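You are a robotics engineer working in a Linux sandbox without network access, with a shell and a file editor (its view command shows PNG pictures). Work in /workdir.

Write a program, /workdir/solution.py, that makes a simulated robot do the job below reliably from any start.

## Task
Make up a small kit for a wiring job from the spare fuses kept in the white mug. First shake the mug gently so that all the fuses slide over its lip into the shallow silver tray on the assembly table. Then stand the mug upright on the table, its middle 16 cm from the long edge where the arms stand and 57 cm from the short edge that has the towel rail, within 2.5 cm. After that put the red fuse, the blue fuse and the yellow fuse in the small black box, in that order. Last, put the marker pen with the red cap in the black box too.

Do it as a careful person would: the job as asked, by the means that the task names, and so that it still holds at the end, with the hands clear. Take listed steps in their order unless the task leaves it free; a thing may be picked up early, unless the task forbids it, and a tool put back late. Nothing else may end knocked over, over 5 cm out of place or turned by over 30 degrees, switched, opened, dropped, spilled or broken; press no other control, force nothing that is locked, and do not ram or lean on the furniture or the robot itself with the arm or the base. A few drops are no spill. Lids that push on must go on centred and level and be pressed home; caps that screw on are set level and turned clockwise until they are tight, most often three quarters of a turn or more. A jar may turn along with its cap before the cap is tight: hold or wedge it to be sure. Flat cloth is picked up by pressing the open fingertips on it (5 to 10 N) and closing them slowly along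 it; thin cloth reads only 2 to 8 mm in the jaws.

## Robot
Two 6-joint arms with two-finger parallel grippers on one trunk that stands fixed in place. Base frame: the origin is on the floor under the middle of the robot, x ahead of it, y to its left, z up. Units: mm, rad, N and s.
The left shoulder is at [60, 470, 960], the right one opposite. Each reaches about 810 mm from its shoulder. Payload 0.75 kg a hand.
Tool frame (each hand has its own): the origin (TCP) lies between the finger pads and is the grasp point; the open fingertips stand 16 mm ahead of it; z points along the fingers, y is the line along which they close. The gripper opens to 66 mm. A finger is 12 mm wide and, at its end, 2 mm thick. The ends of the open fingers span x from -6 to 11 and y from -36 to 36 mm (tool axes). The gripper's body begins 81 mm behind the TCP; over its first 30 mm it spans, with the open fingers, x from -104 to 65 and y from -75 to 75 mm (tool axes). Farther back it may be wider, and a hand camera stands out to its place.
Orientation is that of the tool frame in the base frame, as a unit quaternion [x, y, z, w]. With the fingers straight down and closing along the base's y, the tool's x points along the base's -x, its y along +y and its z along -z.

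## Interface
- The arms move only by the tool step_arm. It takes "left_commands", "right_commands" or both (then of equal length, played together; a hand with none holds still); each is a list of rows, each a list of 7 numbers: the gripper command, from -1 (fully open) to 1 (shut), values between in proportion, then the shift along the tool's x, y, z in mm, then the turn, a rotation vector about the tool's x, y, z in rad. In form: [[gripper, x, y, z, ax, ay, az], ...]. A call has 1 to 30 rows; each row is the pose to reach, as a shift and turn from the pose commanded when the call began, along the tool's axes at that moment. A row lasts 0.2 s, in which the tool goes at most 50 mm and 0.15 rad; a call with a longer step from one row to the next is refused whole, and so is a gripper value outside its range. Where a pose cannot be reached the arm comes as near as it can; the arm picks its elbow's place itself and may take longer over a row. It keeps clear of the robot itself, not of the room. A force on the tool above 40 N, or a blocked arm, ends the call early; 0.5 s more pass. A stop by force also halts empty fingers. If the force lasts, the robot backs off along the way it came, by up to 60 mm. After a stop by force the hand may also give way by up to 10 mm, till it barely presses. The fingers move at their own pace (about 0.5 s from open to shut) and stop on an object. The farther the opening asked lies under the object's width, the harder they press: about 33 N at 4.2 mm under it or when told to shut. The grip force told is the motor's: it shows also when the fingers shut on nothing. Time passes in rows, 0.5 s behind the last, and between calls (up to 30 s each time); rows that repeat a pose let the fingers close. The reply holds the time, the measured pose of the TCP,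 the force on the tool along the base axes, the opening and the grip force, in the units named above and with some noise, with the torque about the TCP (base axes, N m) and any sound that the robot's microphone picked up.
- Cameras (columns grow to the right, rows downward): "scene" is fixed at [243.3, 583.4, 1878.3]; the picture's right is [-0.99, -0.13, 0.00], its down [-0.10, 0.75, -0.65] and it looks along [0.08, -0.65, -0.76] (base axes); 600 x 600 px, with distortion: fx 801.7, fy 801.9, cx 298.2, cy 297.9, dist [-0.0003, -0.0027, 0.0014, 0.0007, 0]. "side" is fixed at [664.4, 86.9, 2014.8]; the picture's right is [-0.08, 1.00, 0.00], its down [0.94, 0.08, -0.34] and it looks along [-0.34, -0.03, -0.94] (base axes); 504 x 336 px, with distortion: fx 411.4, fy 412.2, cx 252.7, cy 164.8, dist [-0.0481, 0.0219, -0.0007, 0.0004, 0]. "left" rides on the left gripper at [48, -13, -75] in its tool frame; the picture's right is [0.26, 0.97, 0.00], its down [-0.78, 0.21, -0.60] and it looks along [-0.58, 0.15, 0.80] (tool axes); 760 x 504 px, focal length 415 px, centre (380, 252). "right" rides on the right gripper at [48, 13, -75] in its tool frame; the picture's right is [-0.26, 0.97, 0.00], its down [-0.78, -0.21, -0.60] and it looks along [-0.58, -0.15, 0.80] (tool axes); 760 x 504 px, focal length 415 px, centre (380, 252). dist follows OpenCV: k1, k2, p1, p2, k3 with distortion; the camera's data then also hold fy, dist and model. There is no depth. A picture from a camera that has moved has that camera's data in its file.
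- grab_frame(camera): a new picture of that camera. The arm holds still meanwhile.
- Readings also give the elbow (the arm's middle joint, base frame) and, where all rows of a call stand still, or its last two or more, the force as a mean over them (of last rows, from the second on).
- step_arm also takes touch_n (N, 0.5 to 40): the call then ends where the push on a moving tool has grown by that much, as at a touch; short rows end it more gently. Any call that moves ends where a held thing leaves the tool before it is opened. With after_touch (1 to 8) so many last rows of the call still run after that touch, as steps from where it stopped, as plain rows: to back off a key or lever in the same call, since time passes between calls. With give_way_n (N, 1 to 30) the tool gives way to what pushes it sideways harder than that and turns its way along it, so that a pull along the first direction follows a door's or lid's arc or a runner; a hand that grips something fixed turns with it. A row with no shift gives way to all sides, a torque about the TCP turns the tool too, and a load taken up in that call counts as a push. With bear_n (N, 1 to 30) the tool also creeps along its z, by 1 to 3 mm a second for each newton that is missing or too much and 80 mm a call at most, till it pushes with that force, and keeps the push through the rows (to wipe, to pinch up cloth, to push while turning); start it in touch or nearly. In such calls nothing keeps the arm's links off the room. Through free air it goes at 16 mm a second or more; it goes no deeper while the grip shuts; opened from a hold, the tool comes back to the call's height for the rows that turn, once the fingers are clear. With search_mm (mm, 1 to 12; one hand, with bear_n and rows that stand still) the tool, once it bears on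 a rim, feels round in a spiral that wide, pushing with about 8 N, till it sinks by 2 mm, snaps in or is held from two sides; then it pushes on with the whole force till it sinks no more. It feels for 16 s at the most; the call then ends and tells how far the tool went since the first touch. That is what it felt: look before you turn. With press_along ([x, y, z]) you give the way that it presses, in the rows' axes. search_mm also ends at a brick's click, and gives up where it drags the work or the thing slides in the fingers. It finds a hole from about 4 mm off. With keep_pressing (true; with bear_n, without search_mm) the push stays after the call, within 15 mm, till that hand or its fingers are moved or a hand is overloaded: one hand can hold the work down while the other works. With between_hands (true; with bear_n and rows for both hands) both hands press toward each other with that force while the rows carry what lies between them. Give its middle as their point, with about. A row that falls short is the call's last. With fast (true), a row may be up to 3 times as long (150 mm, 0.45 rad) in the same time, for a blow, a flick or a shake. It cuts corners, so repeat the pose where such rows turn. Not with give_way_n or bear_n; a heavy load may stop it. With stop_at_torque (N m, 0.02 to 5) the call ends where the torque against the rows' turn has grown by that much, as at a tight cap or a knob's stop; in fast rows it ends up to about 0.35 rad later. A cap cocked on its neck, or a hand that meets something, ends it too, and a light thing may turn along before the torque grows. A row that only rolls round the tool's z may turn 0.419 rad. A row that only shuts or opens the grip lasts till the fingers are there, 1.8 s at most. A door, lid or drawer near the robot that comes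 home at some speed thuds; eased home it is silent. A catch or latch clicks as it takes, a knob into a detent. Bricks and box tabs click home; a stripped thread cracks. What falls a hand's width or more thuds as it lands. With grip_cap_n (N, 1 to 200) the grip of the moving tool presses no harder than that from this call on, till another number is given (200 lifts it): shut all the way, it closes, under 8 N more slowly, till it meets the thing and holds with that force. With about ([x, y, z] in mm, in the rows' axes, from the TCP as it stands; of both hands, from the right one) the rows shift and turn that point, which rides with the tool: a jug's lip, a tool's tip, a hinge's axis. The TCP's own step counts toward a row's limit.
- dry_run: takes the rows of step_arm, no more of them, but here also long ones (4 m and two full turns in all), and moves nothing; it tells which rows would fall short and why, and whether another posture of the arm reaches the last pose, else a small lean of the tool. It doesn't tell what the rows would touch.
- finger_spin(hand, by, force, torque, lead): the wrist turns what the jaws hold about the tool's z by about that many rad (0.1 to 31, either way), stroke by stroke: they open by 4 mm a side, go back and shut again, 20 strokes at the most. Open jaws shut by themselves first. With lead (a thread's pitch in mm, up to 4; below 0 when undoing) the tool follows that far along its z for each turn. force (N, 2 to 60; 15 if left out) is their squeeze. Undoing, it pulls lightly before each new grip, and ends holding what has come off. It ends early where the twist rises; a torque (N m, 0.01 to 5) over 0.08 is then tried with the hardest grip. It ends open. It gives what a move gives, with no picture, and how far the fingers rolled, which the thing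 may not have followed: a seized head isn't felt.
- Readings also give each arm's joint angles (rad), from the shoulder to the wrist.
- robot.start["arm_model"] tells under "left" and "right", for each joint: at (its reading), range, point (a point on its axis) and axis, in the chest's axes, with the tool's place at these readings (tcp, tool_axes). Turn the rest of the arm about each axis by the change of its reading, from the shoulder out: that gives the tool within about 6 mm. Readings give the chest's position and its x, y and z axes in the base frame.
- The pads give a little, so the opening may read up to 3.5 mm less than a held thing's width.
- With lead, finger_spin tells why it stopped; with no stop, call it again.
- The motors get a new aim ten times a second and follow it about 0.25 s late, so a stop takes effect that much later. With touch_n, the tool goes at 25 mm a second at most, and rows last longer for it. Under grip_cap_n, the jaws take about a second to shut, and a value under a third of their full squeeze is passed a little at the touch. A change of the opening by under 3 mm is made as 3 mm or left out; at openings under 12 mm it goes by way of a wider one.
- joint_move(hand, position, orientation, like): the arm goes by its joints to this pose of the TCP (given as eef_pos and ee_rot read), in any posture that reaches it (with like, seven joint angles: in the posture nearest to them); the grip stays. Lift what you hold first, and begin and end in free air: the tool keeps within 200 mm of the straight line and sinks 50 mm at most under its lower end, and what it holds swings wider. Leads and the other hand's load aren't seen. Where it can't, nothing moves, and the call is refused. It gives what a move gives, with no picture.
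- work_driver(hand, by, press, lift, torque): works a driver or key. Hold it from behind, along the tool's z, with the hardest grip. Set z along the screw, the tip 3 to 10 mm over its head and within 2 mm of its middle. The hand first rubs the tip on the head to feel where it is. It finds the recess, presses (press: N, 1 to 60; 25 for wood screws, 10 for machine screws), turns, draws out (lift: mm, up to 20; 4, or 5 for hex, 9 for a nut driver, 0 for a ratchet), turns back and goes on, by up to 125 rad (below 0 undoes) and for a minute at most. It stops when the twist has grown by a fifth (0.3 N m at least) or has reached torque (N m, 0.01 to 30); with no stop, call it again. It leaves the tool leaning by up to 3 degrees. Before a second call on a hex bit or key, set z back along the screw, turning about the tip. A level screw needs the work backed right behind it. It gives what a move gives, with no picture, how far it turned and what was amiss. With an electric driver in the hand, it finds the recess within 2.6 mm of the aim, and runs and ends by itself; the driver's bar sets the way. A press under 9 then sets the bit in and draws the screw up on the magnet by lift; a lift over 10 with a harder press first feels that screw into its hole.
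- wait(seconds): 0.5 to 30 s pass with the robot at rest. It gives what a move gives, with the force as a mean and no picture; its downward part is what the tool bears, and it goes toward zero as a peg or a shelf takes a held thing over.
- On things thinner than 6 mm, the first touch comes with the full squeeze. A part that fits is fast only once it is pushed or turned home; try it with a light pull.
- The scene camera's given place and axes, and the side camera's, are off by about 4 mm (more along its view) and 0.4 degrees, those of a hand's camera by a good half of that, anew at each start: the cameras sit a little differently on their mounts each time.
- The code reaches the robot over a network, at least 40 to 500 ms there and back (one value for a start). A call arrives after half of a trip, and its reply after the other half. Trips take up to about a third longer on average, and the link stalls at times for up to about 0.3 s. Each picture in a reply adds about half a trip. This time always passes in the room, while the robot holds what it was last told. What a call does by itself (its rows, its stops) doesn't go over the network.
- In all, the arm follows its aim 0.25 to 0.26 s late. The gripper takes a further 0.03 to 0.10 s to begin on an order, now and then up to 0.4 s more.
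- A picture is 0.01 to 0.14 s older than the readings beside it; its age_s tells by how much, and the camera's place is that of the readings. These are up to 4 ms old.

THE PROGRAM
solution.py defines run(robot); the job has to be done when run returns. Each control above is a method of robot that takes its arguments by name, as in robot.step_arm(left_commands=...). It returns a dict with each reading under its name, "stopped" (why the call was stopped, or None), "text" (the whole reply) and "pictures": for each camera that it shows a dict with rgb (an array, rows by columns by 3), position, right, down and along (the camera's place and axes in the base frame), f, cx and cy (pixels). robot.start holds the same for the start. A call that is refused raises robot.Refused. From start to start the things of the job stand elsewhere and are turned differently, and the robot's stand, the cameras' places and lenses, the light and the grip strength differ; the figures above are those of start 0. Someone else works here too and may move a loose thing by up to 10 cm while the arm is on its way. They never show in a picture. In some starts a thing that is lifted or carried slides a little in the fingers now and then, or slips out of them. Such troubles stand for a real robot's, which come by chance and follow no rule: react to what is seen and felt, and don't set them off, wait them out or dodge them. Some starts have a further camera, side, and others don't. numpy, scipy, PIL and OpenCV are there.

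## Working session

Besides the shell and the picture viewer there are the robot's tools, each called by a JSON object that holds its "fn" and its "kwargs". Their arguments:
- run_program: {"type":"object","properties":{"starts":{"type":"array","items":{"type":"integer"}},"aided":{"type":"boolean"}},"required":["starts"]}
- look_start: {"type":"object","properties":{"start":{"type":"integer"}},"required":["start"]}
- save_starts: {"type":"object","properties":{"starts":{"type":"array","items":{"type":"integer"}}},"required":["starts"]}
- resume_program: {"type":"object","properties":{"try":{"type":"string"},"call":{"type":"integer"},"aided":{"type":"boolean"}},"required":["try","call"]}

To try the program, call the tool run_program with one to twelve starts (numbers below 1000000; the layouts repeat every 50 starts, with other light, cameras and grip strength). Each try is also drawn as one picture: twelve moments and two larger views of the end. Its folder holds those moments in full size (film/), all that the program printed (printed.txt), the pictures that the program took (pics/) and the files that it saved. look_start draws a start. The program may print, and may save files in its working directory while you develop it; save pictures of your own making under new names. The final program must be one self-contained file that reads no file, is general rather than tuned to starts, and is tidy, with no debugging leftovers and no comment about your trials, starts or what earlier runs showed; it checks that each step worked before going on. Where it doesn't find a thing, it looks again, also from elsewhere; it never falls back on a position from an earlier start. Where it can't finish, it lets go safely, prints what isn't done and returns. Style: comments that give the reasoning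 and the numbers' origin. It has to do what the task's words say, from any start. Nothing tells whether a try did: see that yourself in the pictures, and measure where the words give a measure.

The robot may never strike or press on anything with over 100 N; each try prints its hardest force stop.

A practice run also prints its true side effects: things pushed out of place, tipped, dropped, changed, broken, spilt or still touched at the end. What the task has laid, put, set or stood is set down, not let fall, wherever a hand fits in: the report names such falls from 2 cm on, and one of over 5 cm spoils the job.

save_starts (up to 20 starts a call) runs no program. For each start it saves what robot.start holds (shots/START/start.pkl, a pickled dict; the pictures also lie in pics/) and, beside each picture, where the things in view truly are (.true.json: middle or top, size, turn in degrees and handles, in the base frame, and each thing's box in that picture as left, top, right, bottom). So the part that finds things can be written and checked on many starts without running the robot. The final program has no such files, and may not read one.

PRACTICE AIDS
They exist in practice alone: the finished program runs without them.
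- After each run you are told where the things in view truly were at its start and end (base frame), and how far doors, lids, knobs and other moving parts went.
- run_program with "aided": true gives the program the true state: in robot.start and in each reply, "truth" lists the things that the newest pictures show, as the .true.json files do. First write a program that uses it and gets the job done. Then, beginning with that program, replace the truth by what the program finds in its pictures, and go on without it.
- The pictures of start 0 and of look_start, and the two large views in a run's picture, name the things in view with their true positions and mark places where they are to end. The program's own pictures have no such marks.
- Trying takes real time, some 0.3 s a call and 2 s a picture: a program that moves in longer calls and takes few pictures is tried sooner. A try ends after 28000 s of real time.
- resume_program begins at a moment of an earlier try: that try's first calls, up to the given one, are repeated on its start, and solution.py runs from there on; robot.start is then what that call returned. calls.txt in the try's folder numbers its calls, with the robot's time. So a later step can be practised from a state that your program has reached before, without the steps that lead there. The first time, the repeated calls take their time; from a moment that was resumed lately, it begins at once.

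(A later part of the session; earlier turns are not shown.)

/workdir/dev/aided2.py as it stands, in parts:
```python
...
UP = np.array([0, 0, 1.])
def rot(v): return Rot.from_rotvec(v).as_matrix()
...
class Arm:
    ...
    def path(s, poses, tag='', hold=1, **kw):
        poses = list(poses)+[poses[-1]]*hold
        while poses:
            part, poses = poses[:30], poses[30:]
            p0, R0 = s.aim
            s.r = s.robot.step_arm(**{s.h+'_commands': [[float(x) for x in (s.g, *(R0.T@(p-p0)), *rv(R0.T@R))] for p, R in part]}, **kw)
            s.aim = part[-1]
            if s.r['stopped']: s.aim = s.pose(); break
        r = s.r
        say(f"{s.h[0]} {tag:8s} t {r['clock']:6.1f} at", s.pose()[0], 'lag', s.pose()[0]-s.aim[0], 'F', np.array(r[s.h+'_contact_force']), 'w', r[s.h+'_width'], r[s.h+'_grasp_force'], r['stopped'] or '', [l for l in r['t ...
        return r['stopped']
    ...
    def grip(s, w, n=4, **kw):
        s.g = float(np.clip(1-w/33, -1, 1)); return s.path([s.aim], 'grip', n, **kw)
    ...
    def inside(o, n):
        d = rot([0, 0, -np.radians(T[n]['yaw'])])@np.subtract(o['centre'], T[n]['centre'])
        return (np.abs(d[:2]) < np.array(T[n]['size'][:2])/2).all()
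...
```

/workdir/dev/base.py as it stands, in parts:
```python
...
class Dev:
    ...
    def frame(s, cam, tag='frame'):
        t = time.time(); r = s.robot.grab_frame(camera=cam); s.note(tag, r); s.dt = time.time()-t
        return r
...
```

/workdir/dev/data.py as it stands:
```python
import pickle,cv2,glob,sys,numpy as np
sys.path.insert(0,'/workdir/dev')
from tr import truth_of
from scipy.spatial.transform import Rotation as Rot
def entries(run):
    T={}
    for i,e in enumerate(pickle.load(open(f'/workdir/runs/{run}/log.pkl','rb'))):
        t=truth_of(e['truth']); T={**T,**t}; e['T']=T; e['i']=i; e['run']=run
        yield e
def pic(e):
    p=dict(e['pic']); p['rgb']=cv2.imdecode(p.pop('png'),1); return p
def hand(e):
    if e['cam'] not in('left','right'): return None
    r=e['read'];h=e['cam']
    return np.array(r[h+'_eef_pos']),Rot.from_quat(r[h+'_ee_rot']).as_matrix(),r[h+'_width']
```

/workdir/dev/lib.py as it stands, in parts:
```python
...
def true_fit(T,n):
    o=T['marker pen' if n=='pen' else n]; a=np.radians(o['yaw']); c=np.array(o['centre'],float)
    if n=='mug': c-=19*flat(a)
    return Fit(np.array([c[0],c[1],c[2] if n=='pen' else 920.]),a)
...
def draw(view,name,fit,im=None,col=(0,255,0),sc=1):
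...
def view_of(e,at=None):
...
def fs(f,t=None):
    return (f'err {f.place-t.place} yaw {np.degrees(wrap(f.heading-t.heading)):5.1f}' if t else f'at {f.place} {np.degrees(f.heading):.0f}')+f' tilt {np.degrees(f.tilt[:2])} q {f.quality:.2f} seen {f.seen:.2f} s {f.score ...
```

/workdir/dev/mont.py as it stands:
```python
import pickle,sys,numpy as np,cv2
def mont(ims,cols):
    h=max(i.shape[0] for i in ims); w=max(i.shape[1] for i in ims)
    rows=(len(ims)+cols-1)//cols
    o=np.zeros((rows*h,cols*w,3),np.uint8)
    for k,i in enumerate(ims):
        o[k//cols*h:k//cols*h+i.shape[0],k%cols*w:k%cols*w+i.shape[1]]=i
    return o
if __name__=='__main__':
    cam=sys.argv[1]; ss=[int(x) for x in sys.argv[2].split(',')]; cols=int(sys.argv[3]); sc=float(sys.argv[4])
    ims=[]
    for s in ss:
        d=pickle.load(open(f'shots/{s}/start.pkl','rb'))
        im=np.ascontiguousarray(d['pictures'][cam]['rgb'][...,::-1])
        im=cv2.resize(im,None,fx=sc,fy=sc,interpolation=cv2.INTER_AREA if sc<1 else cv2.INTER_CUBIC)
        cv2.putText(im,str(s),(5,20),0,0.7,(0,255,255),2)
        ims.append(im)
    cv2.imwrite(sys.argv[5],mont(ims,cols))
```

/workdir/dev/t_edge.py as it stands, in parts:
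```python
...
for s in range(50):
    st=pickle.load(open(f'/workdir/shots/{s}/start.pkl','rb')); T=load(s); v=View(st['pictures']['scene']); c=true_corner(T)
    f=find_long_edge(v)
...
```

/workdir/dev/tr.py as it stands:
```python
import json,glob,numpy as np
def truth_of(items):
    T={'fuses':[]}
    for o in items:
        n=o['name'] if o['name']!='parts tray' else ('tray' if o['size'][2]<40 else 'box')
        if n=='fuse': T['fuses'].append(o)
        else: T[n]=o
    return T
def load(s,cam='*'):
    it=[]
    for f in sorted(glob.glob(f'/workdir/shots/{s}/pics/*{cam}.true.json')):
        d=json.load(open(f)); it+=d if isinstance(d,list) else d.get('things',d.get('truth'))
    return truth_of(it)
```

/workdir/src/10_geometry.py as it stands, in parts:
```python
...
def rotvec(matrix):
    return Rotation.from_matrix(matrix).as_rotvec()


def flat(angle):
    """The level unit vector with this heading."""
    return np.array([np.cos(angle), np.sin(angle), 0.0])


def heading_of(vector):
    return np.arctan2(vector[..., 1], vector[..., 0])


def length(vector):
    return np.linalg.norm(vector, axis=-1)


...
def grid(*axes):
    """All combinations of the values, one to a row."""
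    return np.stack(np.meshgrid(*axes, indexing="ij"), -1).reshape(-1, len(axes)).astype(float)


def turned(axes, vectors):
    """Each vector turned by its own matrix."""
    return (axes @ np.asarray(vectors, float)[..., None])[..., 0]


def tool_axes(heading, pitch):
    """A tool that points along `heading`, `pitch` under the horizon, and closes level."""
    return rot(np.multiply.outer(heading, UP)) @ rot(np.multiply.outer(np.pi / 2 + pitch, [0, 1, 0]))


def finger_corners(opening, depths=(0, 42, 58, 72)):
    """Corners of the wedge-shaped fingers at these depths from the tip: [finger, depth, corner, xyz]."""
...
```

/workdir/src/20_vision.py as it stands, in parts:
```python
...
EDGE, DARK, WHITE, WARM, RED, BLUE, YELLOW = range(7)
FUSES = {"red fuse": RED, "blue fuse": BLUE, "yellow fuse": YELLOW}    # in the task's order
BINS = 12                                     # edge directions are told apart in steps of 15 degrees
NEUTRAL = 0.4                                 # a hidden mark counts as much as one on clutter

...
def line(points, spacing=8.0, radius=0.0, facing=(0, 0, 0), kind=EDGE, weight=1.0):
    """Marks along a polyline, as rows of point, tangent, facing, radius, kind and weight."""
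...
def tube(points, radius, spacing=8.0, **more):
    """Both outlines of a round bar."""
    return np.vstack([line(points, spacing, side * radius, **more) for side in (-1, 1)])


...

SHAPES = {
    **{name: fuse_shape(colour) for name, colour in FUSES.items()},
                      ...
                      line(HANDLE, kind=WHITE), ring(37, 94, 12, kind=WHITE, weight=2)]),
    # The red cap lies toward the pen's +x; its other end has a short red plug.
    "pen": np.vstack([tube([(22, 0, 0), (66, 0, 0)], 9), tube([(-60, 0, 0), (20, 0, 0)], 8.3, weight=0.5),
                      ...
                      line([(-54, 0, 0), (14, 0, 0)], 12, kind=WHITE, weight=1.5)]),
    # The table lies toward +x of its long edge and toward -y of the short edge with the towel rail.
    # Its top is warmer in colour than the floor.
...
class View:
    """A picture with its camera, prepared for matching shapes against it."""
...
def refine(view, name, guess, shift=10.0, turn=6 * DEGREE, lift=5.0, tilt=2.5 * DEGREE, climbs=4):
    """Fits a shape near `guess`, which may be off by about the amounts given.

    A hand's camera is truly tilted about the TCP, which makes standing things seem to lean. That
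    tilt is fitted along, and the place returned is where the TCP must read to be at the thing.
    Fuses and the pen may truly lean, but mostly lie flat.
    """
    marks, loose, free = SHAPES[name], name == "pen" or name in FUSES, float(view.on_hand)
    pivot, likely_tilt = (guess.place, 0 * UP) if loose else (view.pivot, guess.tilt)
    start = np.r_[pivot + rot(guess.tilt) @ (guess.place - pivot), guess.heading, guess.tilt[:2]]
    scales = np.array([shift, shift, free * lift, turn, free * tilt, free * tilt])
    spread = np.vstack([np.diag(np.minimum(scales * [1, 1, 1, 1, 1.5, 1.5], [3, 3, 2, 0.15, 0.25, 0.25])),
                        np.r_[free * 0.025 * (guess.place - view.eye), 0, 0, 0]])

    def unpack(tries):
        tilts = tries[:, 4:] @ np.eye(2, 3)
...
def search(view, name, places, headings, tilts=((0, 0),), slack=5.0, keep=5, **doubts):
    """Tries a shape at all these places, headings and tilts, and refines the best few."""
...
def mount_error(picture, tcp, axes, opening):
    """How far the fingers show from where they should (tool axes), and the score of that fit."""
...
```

View /workdir/v/a.png

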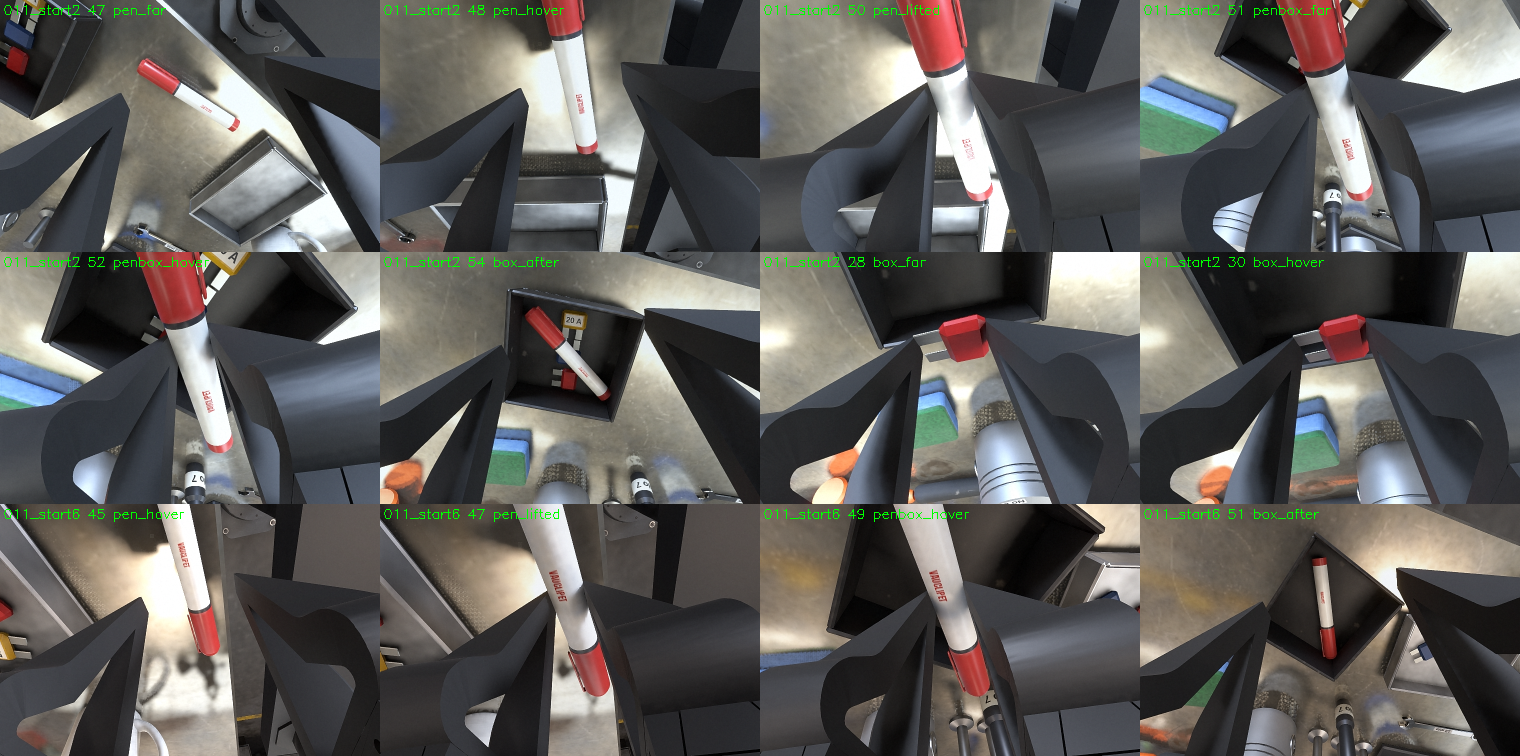

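```bash
cd /workdir && python - <<'EOF'
import pickle
d=pickle.load(open('shots/0/start.pkl','rb')); print([k for k in d]); print([ (round(j['at'],2),j['range']) for j in d['arm_model']['left']['joints']] if 'joints' in d['arm_model']['left'] else d['arm_model']['left'])
import numpy as np
o=[]
for s in range(50):
    d=pickle.load(open(f'shots/{s}/start.pkl','rb')); o.append([*d['chest position'],*d['left_eef_pos'],*d['right_eef_pos'],d['left_width']])
o=np.array(o); print(o.min(0),o.max(0))
s=open('src/20_vision.py').read()
a=s.index("    # The red cap lies"); b=s.index("    # The table lies toward")
s=s[:a]+'''    "pen": pen_shape(),
'''+s[b:]
s=s.replace('''SHAPES = {''','''def pen_shape():
    """From its +x end: the red cap, a black band, the white barrel and a short red plug."""
    bands = [line([(x, radius * np.sin(a), radius * np.cos(a)) for a in np.linspace(-1, 1, 7)], 4)
             for x, radius in ((67, 7.5), (21, 9), (17.5, 8.5), (-60, 8.3), (-67, 7))]
    return np.vstack([*bands, tube([(22, 0, 0), (64, 0, 0)], 9, 6), tube([(-60, 0, 0), (18, 0, 0)], 8.3, weight=0.7),
                      line([(25, 0, 8), (63, 0, 8)], kind=RED, weight=3),
                      tube([(26, 0, 0), (64, 0, 0)], 15, 20, kind=-RED),
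                      line([(-64, 0, 7), (-63, 0, 7)], kind=RED, weight=2),
                      line([(-54, 0, 8), (14, 0, 8)], 12, kind=WHITE, weight=1.5)])


SHAPES = {''')
open('src/20_vision.py','w').write(s)
EOF
cd dev; cat > t_pen.py <<'EOF'
from lib import *
ims=[]
for run in sys.argv[1:]:
    for e in entries(run):
        if e['tag'] not in('pen_far','pen_hover','pen_at','pen_lifted','box_after','box_hover','penbox_far','penbox_hover'): continue
        t=true_fit(e['T'],'pen'); h=hand(e); n='pen'
        if e['tag']=='pen_far': v=view_of(e); f=search(v,n,t.place+grid(np.arange(-24,25,8),np.arange(-24,25,8),[0]),np.arange(0,6.28,0.2),tilt=3*DEGREE)
        elif e['tag'] in('pen_hover','pen_at'): v=view_of(e); f=refine(v,n,f,6,3*DEGREE,4,3*DEGREE); at=h[:2]
        elif e['tag']=='pen_lifted': v=view_of(e,at); f=refine(v,n,f,5,3*DEGREE,4,8*DEGREE); t=f0
        else:
            n='box'; t=true_fit(e['T'],n); v=view_of(e); b=refine(v,n,t); print(run[4:],e['tag'],fs(b,t))
            if e['tag']=='penbox_hover': ims.append(draw(v,n,b))
            continue
        f0=f; print(run[4:],e['tag'],fs(f,t))
        if e['tag'] in('pen_hover','pen_lifted'): ims.append(draw(v,n,f))
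cv2.imwrite('../v/a.png',cv2.resize(mont(ims[:9],3),None,fx=.66,fy=.66,interpolation=cv2.INTER_AREA))
EOF
export OMP_NUM_THREADS=1 OPENBLAS_NUM_THREADS=1; python t_pen.py 011_start{2,6,4}
```

```text
['stopped', 'text', 'clock', 'left_eef_pos', 'left_ee_rot', 'left_contact_force', 'left_torque', 'left_width', 'left_grasp_force', 'left_joint angles', 'left_elbow', 'right_eef_pos', 'right_ee_rot', 'right_contact_force', 'right_torque', 'right_width', 'right_grasp_force', 'right_joint angles', 'right_elbow', 'chest position', 'chest axes', 'pictures', 'arm_model']
{'at': [-0.00122, -0.28903, 0.0, 1.41616, 0.00087, 2.02301, -0.00279], 'range': [[-3.05433, 3.05433], [-1.81514, 1.22173], [0.0, 0.0], [0.03491, 3.10669], [-3.05433, 3.05433], [-1.8326, 2.19911], [-3.05433, 3.05433]], 'point': [[60.0, 470.0, -48.0], [60.0, 470.0, 0.0], [60.0, 470.0, 0.0], [31.6, 470.0, 304.5], [212.2, 470.2, 390.4], [302.6, 470.3, 433.3], [301.7, 470.2, 328.5]], 'axis': [[0.0, 0.0, -1.0], [-0.0011, 1.0, 0.0], [0.0, 0.0, 0.0], [-0.0011, 1.0, 0.0], [-0.9032, -0.001, -0.4292], [-0.0008, 1.0, -0.0008], [0.0086, 0.0008, 1.0]], 'slides': [False, False, False, False, False, False, False], 'tcp': [300.9, 470.1, 233.6], 'tool_axes': [[-1.0, 0.0012, 0.0078], [0.0012, 1.0, -0.0008], [-0.0078, -0.0008, -1.0]]}
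[-3.0000e-01 -2.0000e-01  9.5980e+02  2.2790e+02  1.2570e+02  1.1575e+03
  2.5370e+02 -4.7070e+02  1.1577e+03  6.5900e+01] [ 3.0000e-01  2.0000e-01  9.6020e+02  3.0720e+02  6.8160e+02  1.1986e+03
  3.0090e+02 -1.2630e+02  1.1975e+03  6.6100e+01]
start2 box_hover err [ 5.6  2.  -6.3] yaw  -0.3 tilt [1.1 2. ] q 0.90 seen 0.35 s 0.56
start2 box_hover err [ 12.1   0.1 -10.8] yaw   1.1 tilt [-0.2  0.8] q 0.85 seen 0.41 s 0.56
start2 box_hover err [ 0.3 -3.  -2.6] yaw  -5.3 tilt [ 0.3 -0.5] q 0.92 seen 0.44 s 0.62
start2 box_after err [-1.7 -4.4 -2.4] yaw  -3.4 tilt [ 0.4 -0.7] q 0.91 seen 0.82 s 0.81
start2 pen_far err [ 2.3 -2.8  0.8] yaw  -3.7 tilt [ 0.9 -3.7] q 0.95 seen 1.00 s 0.94
start2 pen_hover err [ 1.2  1.6 -2. ] yaw  -3.8 tilt [1.5 0.4] q 0.91 seen 0.68 s 0.74
start2 pen_at err [ 1.8  2.1 -3. ] yaw  -4.1 tilt [1.9 0.7] q 0.88 seen 0.75 s 0.76
start2 pen_lifted err [-0.2 -0.4  0.1] yaw   5.3 tilt [5.8 6. ] q 0.93 seen 0.64 s 0.72
start2 penbox_far err [-2.3  1.9 -1.9] yaw  -4.0 tilt [-0.1 -0.7] q 0.78 seen 0.39 s 0.54
start2 penbox_hover err [ 2.7  1.2 -4.6] yaw  -5.1 tilt [-0.3  0.5] q 0.76 seen 0.34 s 0.51
start2 box_after err [-1.8 -1.8 -2.4] yaw  -3.8 tilt [-0.6 -0.7] q 0.91 seen 0.79 s 0.80
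start6 pen_far err [ 6.6 10.3  1.2] yaw  -2.2 tilt [ -1.9 -13.5] q 0.97 seen 1.00 s 0.94
start6 pen_hover err [ 0.1 10.3 -0.3] yaw  -1.0 tilt [-2.8 -3.4] q 0.98 seen 0.86 s 0.88
start6 pen_at err [-3.2  9.9 -0.9] yaw  -0.1 tilt [ -0.2 -25.3] q 0.98 seen 0.86 s 0.85
start6 pen_lifted err [ 5.2  2.4 -0.3] yaw  -0.2 tilt [-3.2 31.6] q 0.95 seen 0.68 s 0.74
start6 penbox_far err [13.4 -0.8 -5.4] yaw  -1.0 tilt [-0.5  0.3] q 0.80 seen 0.45 s 0.57
start6 penbox_hover err [ 2.4  4.7 -1.3] yaw  -0.6 tilt [-2.  -2.4] q 0.87 seen 0.35 s 0.55
start6 box_after err [-1.4  3.2 -5.9] yaw  -1.0 tilt [-1.7 -4.6] q 0.92 seen 0.80 s 0.80
start4 box_hover err [ -0.6  -3.  -11.3] yaw   0.1 tilt [0.3 0.5] q 0.91 seen 0.36 s 0.57
start4 box_hover err [ 6.5  2.8 -5.5] yaw  -1.3 tilt [0.5 0.4] q 0.94 seen 0.42 s 0.62
start4 pen_far err [-4.6  7.   0.8] yaw   0.7 tilt [ 1.2 -2.1] q 0.94 seen 1.00 s 0.93
start4 pen_hover err [-2.1  4.7  0.6] yaw   0.4 tilt [3.2 0.3] q 0.95 seen 0.71 s 0.78
start4 pen_at err [-1.5  4.7 -0.1] yaw   0.5 tilt [3.1 0.7] q 0.93 seen 0.75 s 0.79
start4 pen_lifted err [-5.6 -4.9 -4.8] yaw   3.6 tilt [ 58.9 -36.2] q 0.87 seen 0.68 s 0.65
start4 pen_far err [-4.7  7.7  1.2] yaw   0.8 tilt [ 2.8 -1.8] q 0.94 seen 1.00 s 0.93
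start4 pen_hover err [-1.2  5.5 -0.5] yaw   0.4 tilt [4.4 2.3] q 0.93 seen 0.75 s 0.79
start4 pen_at err [-1.5  3.7  0.4] yaw   0.3 tilt [ 1.4 -2.4] q 0.93 seen 0.78 s 0.81
start4 pen_lifted err [ 3.1 -3.6 -1.7] yaw   0.3 tilt [ 2.1 -5.6] q 0.93 seen 0.65 s 0.74
start4 penbox_far err [ 1.7  3.3 -2.1] yaw   0.5 tilt [1.4 0.8] q 0.84 seen 0.43 s 0.59
start4 penbox_hover err [-1.5  7.4 -1.5] yaw  -0.2 tilt [ 1.4 -0.4] q 0.87 seen 0.39 s 0.58
start4 box_after err [-1.5  3.6 -3. ] yaw   0.4 tilt [ 1.5 -0.4] q 0.88 seen 0.83 s 0.80
```

View /workdir/v/a.png

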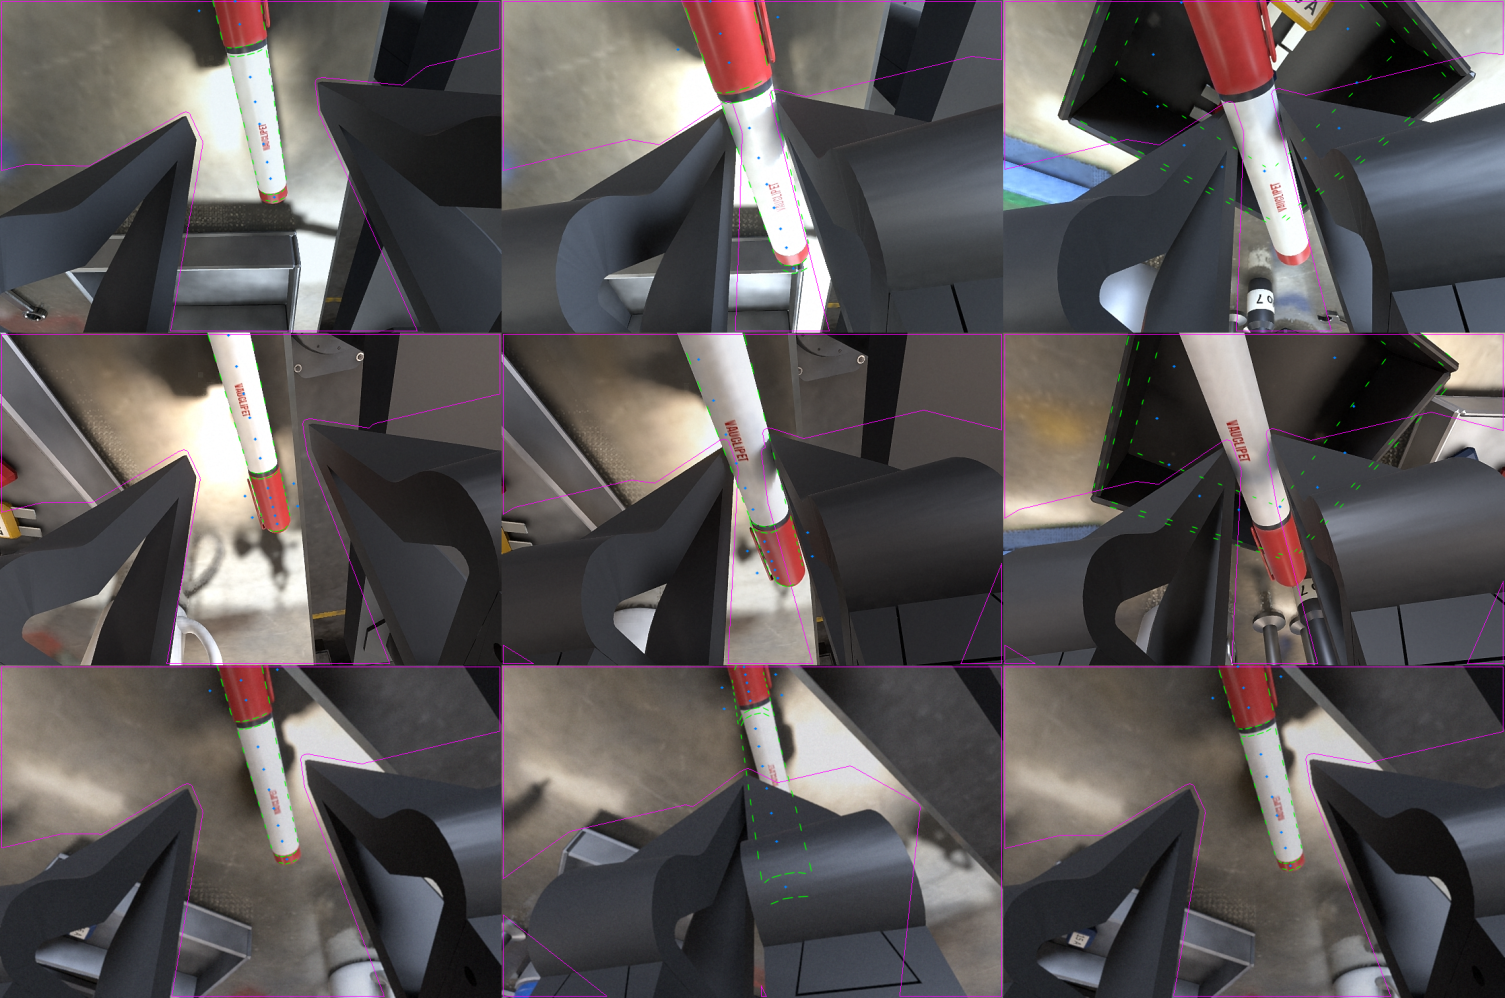

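```bash
cd /workdir && cat > src/30_model.py <<'EOF'


# ------------------------------------------------------------- what the hand must keep clear of

# A box with its upright edges rounded by `radius`. Coming nearer than `margin` costs, and a touch
# costs `weight`. Throughout the planning, a cost of 1 is a blemish and one of 10 is a real risk.
Solid = namedtuple("Solid", "middle half margin weight radius axes", defaults=(0, np.eye(3)))


def walls(size):
    """The four walls of a tray, thickened outward so that no finger slips through unnoticed."""
    outs = [flat(quarter * np.pi / 2) for quarter in range(4)]
    return [Solid(out * (size / 2 - WALL + 4) + size / 2 * UP, np.where(abs(out) > 0.5, 4, size / 2), 5, 10)
            for out in outs]


PARTS = {
    **{name: [Solid(0 * UP, FUSE_BODY / 2 - 0.5, 3, 5), Solid((0, 16, 0), (11.5, BLADE / 2, 1), 2, 2)]
       for name in FUSES},
    "tray": walls(TRAY_SIZE),
    "box": walls(BOX_SIZE),
    "mug": [Solid(UP * MUG_HEIGHT / 2, UP * MUG_HEIGHT / 2, 18, 30, MUG_RADIUS), Solid((58, 0, 48), (19, 7, 37), 18, 30)],
    "pen": [Solid(0 * UP, PEN_SIZE / 2, 8, 8)],
    # The table, a little sunk since fingertips may touch it, and the other tools and parts, which
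    # stand from 290 mm behind its edge on and are up to 150 mm tall.
    "edge": [Solid((0, 0, -110), (2000, 2000, 100), 5, 20), Solid((590, 0, 50), (300, 2000, 100), 10, 4)],
}


def pose_of(name, fit):
    return fit.place, fit.axes if name in LOOSE else rot(fit.heading * UP)


def outline(name):
    """Points on the surface of a thing that can be held, in its own frame."""
    if name == "mug":
        return np.array([MUG_RADIUS * flat(a) + z * UP for a in np.arange(12) * np.pi / 6 for z in (0, 48, 95)])
    if name == "pen":
        return np.array([(x, 8.5 * np.sin(a), 8.5 * np.cos(a)) for x in (-67, -25, 25, 67) for a in np.arange(6) * np.pi / 3])
    return np.vstack([grid((-1, 1), (-1, 1), (-1, 1)) * FUSE_BODY / 2, grid((-11.5, 11.5), [10 + BLADE], [0])])


def hand_points(opening):
    """Points on the fingers, their rail, the two camera housings and the wrist (tool frame)."""
    return np.vstack([finger_corners(opening, (0, 5, 10, 16, 23, 31, 42, 58, 72)).reshape(-1, 3),
                      grid((-30, 33), (-75, -38, 0, 38, 75), (-72, -105)), grid((-104, -70), (-25, 25), (-88, -130)),
                      grid([65], (-25, 0, 25), (-75, -100)), grid((-35, 35), (-35, 35), (-150, -200))])


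def hand_solids(place, axes):
    """A hand as something for the other one to keep well away from."""
    return [Solid(place + axes @ middle, half, 45, 30, 0, axes)
            for middle, half in (((0, 0, -28), (25, 50, 44)), ((-20, 0, -140), (85, 75, 68)))]


def solids_of(name, place, axes):
    return [part._replace(middle=place + axes @ part.middle, axes=axes) for part in PARTS[name]]


def gap(solid, points):
    """Distance of points from a solid, negative inside."""
    x, y, z = np.moveaxis(abs((points - np.float32(solid.middle)) @ np.float32(solid.axes)) - np.float32(solid.half), -1, 0)
    across = np.hypot(np.maximum(x, 0), np.maximum(y, 0)) + np.minimum(np.maximum(x, y), 0) - solid.radius
    return np.hypot(np.maximum(across, 0), np.maximum(z, 0)) + np.minimum(np.maximum(across, z), 0)


def crowding(solids, points, places, axes, room=0.0):
    """Cost of having these points at each pose; `room` widens all margins."""
    points = np.float32(places[:, None] + points @ np.swapaxes(axes, -1, -2))
    cost = np.zeros(len(places))
    for solid in solids:
        cost += solid.weight * np.maximum(1 - gap(solid, points).min(axis=1) / (solid.margin + room), 0) ** 2
    return cost
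EOF
cat > src/40_arm.py <<'EOF'


# ---------------------------------------------------------------------------------- the arms

UPPER_ARM, FOREARM, HAND = 305.9, 300.0, 200.0    # shoulder to elbow to wrist to TCP, from arm_model
OPEN = 66.0


class Setback(Exception):
    """A step went wrong in a way that another go may mend."""


def strain(joints):
    """Cost of postures. The hard limits lie a little inside the joints' ranges, clear of the straight
    wrist, and clear of the straight elbow, where friction reads as a large force."""
    _, shoulder, elbow, roll, wrist, spin = np.moveaxis(joints, -1, 0)
    cost = 0
    for angle, easy, hard in ((elbow, 0.8, 0.4), (elbow, 2.2, 2.6), (shoulder, -0.4, -0.8), (shoulder, 1.15, 1.3),
                              (abs(roll), 1.6, 2.7), (wrist, 0.6, 0.3), (wrist, 2.0, 2.16), (abs(spin), 2.2, 2.95)):
        share = np.maximum((angle - easy) / (hard - easy), 0)
        cost = cost + 3 * np.minimum(share, 1) ** 2 + 100 * (share > 1) * share
    return cost


class Arm:
    """One arm with its gripper and camera."""

    def __init__(self, robot, side):
        self.robot, self.side = robot, side
        self.shoulder = np.add(robot.start["chest position"], [60, 470 if side == "left" else -470, 0])
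        self.read(robot.start)
        self.aim, self.opening = self.at, OPEN
        # Each joint comes to rest off its aim by its friction and by the arm's weight: the usual
        # amounts after moving down (first row) and up (second row), refined as the arm works.
        self.trail = np.array([[3, 27, 10, 7, 7, 3], [-5, -4, -10, 1, -4, -5]]) / 1000
        self.held, self.grip = None, None    # the name of what is held and its pose in the tool frame
        picture = robot.start["pictures"][side]
        self.eye = self.axes.T @ (picture["position"] - self.place)
        self.eye_axes = np.array([picture["right"], picture["down"], picture["along"]]) @ self.axes
        self.mount_errors = []

    def read(self, reply):
        self.place = np.array(reply[self.side + "_eef_pos"], float)
        self.axes = Rotation.from_quat(reply[self.side + "_ee_rot"]).as_matrix()
        self.width = reply[self.side + "_width"]
        self.at = self.joints(self.place, self.axes)

    def joints(self, places, axes):
        """Waist, shoulder, elbow, forearm roll, wrist pitch and tool roll for poses, elbow up."""
        wrist = places - HAND * axes[..., 2] - self.shoulder
        cosine = (length(wrist) ** 2 - UPPER_ARM ** 2 - FOREARM ** 2) / (2 * UPPER_ARM * FOREARM)
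        waist, elbow = heading_of(wrist), np.arccos(np.clip(cosine, -1, 1))
        shoulder = (np.arctan2(length(wrist[..., :2]), wrist[..., 2])
                    - np.arctan2(FOREARM * np.sin(elbow), UPPER_ARM + FOREARM * np.cos(elbow)))
        rest = np.swapaxes(tool_axes(waist, shoulder + elbow - np.pi / 2), -1, -2) @ axes
        return np.stack([waist, shoulder, elbow, heading_of(rest[..., 2]), np.arccos(np.clip(rest[..., 2, 2], -1, 1)),
                         np.arctan2(rest[..., 2, 1], -rest[..., 2, 0])], axis=-1)

    def poses(self, joints):
        waist, shoulder, elbow, roll, wrist, spin = np.moveaxis(joints, -1, 0)
        upper, fore = (tool_axes(waist, angle - np.pi / 2) for angle in (shoulder, shoulder + elbow))
        axes = fore @ tool_axes(roll, wrist - np.pi / 2) @ rot(np.multiply.outer(spin, UP))
        return self.shoulder + UPPER_ARM * upper[..., 2] + FOREARM * fore[..., 2] + HAND * axes[..., 2], axes

    def load_points(self):
        return self.grip[0] + outline(self.held) @ self.grip[1].T if self.held else np.zeros((0, 3))

    def points(self):
        """The hand as it is now, with what it holds (tool frame)."""
        return np.vstack([hand_points(self.width), self.load_points()])

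    def holding_at(self, places, axes):
        """Tool poses that bring the held thing to these poses."""
        axes = axes @ self.grip[1].T
        return places - turned(axes, self.grip[0]), axes

    def send(self, aims, wobble=0 * UP, **options):
        """Plays these joint aims as rows, every other one shifted by `wobble` either way."""
        for first in range(0, len(aims), 30):
            part = aims[first:first + 30]
            (origin, frame), (places, axes) = self.poses(self.aim), self.poses(part)
            places[:-1] += np.outer((-1) ** np.arange(len(part) - 1), wobble)
            rows = np.c_[np.full(len(part), 1 - 2 * self.opening / OPEN), (places - origin) @ frame, rotvec(frame.T @ axes)]
            reply = self.robot.step_arm(**{self.side + "_commands": rows.tolist()}, **options)
            self.read(reply)
            self.aim = part[-1]
            # A stop leaves the aim where the arm is; so does a row that falls short, without a word.
            if reply["stopped"] or length(self.place - places[-1]) > 55:
                self.aim = self.at
                raise Setback(f"the {self.side} arm was stopped: {reply['stopped'] or 'out of reach'}")

    def follow(self, path, pace, learn=False, **options):
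        """Runs through joint angles at `pace` mm a row, aiming past each by what its joint will trail."""
        aims, wanted, push, way = [self.aim], self.at, self.aim - self.at, np.full(6, -1)
        for joints in path:
            moves = abs(joints - wanted) > 0.002    # about 1 mm at the tool
            way = np.where(moves, joints > wanted, way)
            push = np.where(moves, -self.trail[way, range(6)], push)
            wanted = np.where(moves, joints, wanted)
            aims.append(wanted + push)
        places, axes = self.poses(np.array(aims))
        turns = length(rotvec(np.swapaxes(axes[:-1], 1, 2) @ axes[1:]))
        rows = np.r_[0, np.cumsum(np.maximum(length(np.diff(places, axis=0)) / pace, turns / min(pace / 120, 0.13)) + 1e-6)]
        steps = np.linspace(0, rows[-1], int(rows[-1]) + 2)[1:]
        self.send(np.array([[np.interp(step, rows, column) for column in np.transpose(aims)]
                            for step in [*steps, steps[-1]]]), **options)
        for joint in np.flatnonzero(way >= 0) if learn else ():
            self.trail[way[joint], joint] += np.clip((self.at - self.aim)[joint] - self.trail[way[joint], joint], -0.008, 0.008)

    def line(self, place, axes, pace=12.0, **options):
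        """Goes straight to a pose, as far as that can be reached."""
        turn = rotvec(self.axes.T @ axes)
        shares = np.linspace(0, 1, int(max(length(place - self.place) / 3, length(turn) / 0.03)) + 2)[1:, None]
        path = self.joints(self.place + shares * (place - self.place), self.axes @ rot(shares * turn))
        if path[:, 2].min() < min(0.3, self.at[2] - 0.05):
            raise Setback(f"the {self.side} arm can't reach that far")
        self.follow(path, pace, **options)

    def settle(self, place, axes, within=1.5):
        """Brings the tool's reading onto a pose in free air."""
        for _ in range(5):
            if length(place - self.place) < within and length(rotvec(self.axes.T @ axes)) < within * DEGREE:
                return
            self.line(place, axes, 8, learn=True)

    def press(self, place, axes):
        """Advances to a pose until something is in the way, and returns how far short it stayed.

        The force reading is mostly friction, so a touch is told by the tool staying behind. The arm
        gives by 1 to 2 N a mm, and stages of 10 mm keep a touch under about 20 N.
        """
        start, distance = self.place, length(place - self.place)
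        way = (place - start) / distance
        for left in np.linspace(distance, 0, int(distance / 10) + 2)[1:]:
            self.line(place - left * way, axes, 4)
            if (place - self.place) @ way > left + 3:    # friction may do that once, but not twice
                before = self.place
                self.line(self.place + 3 * way, axes, 4)
                if (self.place - before) @ way < 1:
                    self.line(place - left * way, axes, 4) if left == 0 else None
                    break
        return (place - self.place) @ way

    def set_opening(self, opening, force=200, rows=4):
        self.opening = min(opening, OPEN)
        self.send(np.tile(self.aim, (rows, 1)), grip_cap_n=force)

    def look(self, pose=None):
        """A new view from the hand's camera, as if the hand stood at `pose` if that is given."""
        picture = self.robot.grab_frame(camera=self.side)["pictures"][self.side]
        if self.width > 40 and not self.held and len(self.mount_errors) < 4:
            self.mount_errors.append(mount_error(picture, self.place, self.axes, self.width))
        place, axes = pose or (self.place, self.axes)
        error = max(self.mount_errors, key=lambda found: found[1], default=[0])[0]
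        right, down, along = self.eye_axes @ axes.T
        return View({**picture, "position": place + axes @ (self.eye - error), "right": right, "down": down, "along": along},
                    (place, axes, self.width))
EOF
python - <<'EOF'
s=open('/workdir/src/20_vision.py').read()
s=s.replace('''# in the task's order
''','''# in the task's order
LOOSE = (*FUSES, "pen")                       # these may lie any way; the rest stand upright
''').replace('name == "pen" or name in FUSES, float','name in LOOSE, float')
open('/workdir/src/20_vision.py','w').write(s)
EOF
cd dev && python - <<'EOF'
from lib import *
st=pickle.load(open('/workdir/shots/0/start.pkl','rb'))
class R: start=st
for side in('left','right'):
    a=Arm(R,side); np.set_printoptions(precision=3); print(a.at,st[side+'_joint angles'],a.poses(a.at)[0]-a.place,abs(a.poses(a.at)[1]-a.axes).max(),a.eye,strain(a.at))
q=a.at+RANDOM.normal(size=(5,6))*0.2; print(abs(a.joints(*a.poses(q))-q).max())
EOF
```

```text
[ 0.002 -0.094  1.221  0.     2.02   0.004] [-0.002, -0.29, 0.0, 1.415, 0.0, 2.023, -0.003] [0. 0. 0.] 2.220446049250313e-16 [ 47.63  -12.295 -75.616] 0.04864224101383571
[ 1.041  0.529  0.434 -0.001  2.188  1.04 ] [1.04, 0.333, 0.0, 0.627, 0.0, 2.19, 1.038] [-0. -0.  0.] 2.8275992658421956e-16 [ 47.901  12.997 -75.315] 123.06026389230084
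6.300515664747763e-15
```

```bash
cd /workdir; ls; ls src dev runs; cat src/00_head.py src/10_geometry.py
```

```text
dev
pics
runs
shots
solution.py
src
start0
v
dev:
aided.py
aided2.py
base.py
data.py
e1.py
e2.py
e3.py
e4.py
lag.py
last.sh
lib.py
mont.py
mp.py
ov.py
show.py
summ.py
t_corner.py
t_dims.py
t_edge.py
t_edge2.py
t_finger.py
t_fuse.py
t_hand.py
t_handle.py
t_handle2.py
t_mug.py
t_mugs.py
t_pen.py
t_scene.py
tr.py

runs:
004_start3
005_start3
006_start3
007_start3
008_start3
009_start3
010_start3
011_start0
011_start1
011_start17
011_start2
011_start34
011_start4
011_start5
011_start6
012_start2
012_start6

src:
00_head.py
10_geometry.py
20_vision.py
30_model.py
40_arm.py
"""Makes up a fuse kit: pours the fuses from the mug into the tray, stands the mug at its place,
and puts the red, the blue and the yellow fuse and then the marker pen into the black box.

Things are found by matching their outlines in the pictures: roughly with the fixed cameras, and
exactly with the camera of the hand that is about to touch them. A hand's readings are some
millimetres and degrees off, but its camera is off with it, so every last approach is steered by
that camera. Poses and paths are chosen against a simple model of the hand and of the things.

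Units are mm, rad and N, in the base frame. A pose is a pair of a place and a matrix whose columns
are the axes. The sizes of the things and of the fingers were measured in calibrated pictures.
"""
from collections import namedtuple

import cv2
import numpy as np
from scipy.spatial.transform import Rotation

# ---------------------------------------------------------------------------------- geometry

UP = np.array([0.0, 0.0, 1.0])
DEGREE = np.pi / 180
RANDOM = np.random.default_rng(0)

TABLE = 920.0                                 # height of the table's top
TRAY_SIZE = np.array([160.0, 110.0, 30.0])
BOX_SIZE = np.array([130.0, 120.0, 55.0])
WALL, FLOOR = 3.5, 4.0                        # thickness, in both the tray and the box
MUG_RADIUS, MUG_HEIGHT = 39.0, 95.0
PEN_SIZE = np.array([135.0, 18.0, 18.0])
FUSE_BODY = np.array([29.0, 20.0, 8.0])       # the two blades stand out along its +y
BLADE = 12.0
# Centre line of the mug's handle, which defines the mug's +x.
HANDLE = np.array([(r, 0, z) for r, z in (
    (40, 79.5), (48, 80.3), (56, 78), (63.3, 73.3), (68.7, 66.6), (71.7, 58.5), (72, 50),
    (69.6, 42), (65.6, 35.2), (61, 29), (55.5, 23.2), (48.6, 18), (40, 14.5))])


def rot(vector):
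    """Rotation matrices of rotation vectors."""
    return Rotation.from_rotvec(vector).as_matrix()


def rotvec(matrix):
    return Rotation.from_matrix(matrix).as_rotvec()


def flat(angle):
    """The level unit vector with this heading."""
    return np.array([np.cos(angle), np.sin(angle), 0.0])


def heading_of(vector):
    return np.arctan2(vector[..., 1], vector[..., 0])


def length(vector):
    return np.linalg.norm(vector, axis=-1)


def ramp(value, low, high):
    """0 at `low`, 1 at `high`, and constant beyond."""
    return np.clip((value - low) / (high - low), 0, 1)


def wrap(angle, period=2 * np.pi):
    return (angle + period / 2) % period - period / 2


def grid(*axes):
    """All combinations of the values, one to a row."""
    return np.stack(np.meshgrid(*axes, indexing="ij"), -1).reshape(-1, len(axes)).astype(float)


def turned(axes, vectors):
    """Each vector turned by its own matrix."""
    return (axes @ np.asarray(vectors, float)[..., None])[..., 0]


def tool_axes(heading, pitch):
    """A tool that points along `heading`, `pitch` under the horizon, and closes level."""
    return rot(np.multiply.outer(heading, UP)) @ rot(np.multiply.outer(np.pi / 2 + pitch, [0, 1, 0]))


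def finger_corners(opening, depths=(0, 42, 58, 72)):
    """Corners of the wedge-shaped fingers at these depths from the tip: [finger, depth, corner, xyz]."""
    sections = []
    for depth in depths:
        back, front = -2.5 - 0.19 * depth, np.interp(depth, (0, 42, 58, 72), (8.9, 17.7, 31, 33))
        inner, outer = 0.04 * depth, 1.2 + 0.37 * min(depth, 64)
        sections.append([[x, opening / 2 + y, 16 - depth]
                         for x, y in ((back, inner), (front, inner), (front, outer), (back, outer))])
    return np.array([sections, sections]) * [[[[1, -1, 1]]], [[[1, 1, 1]]]]
```

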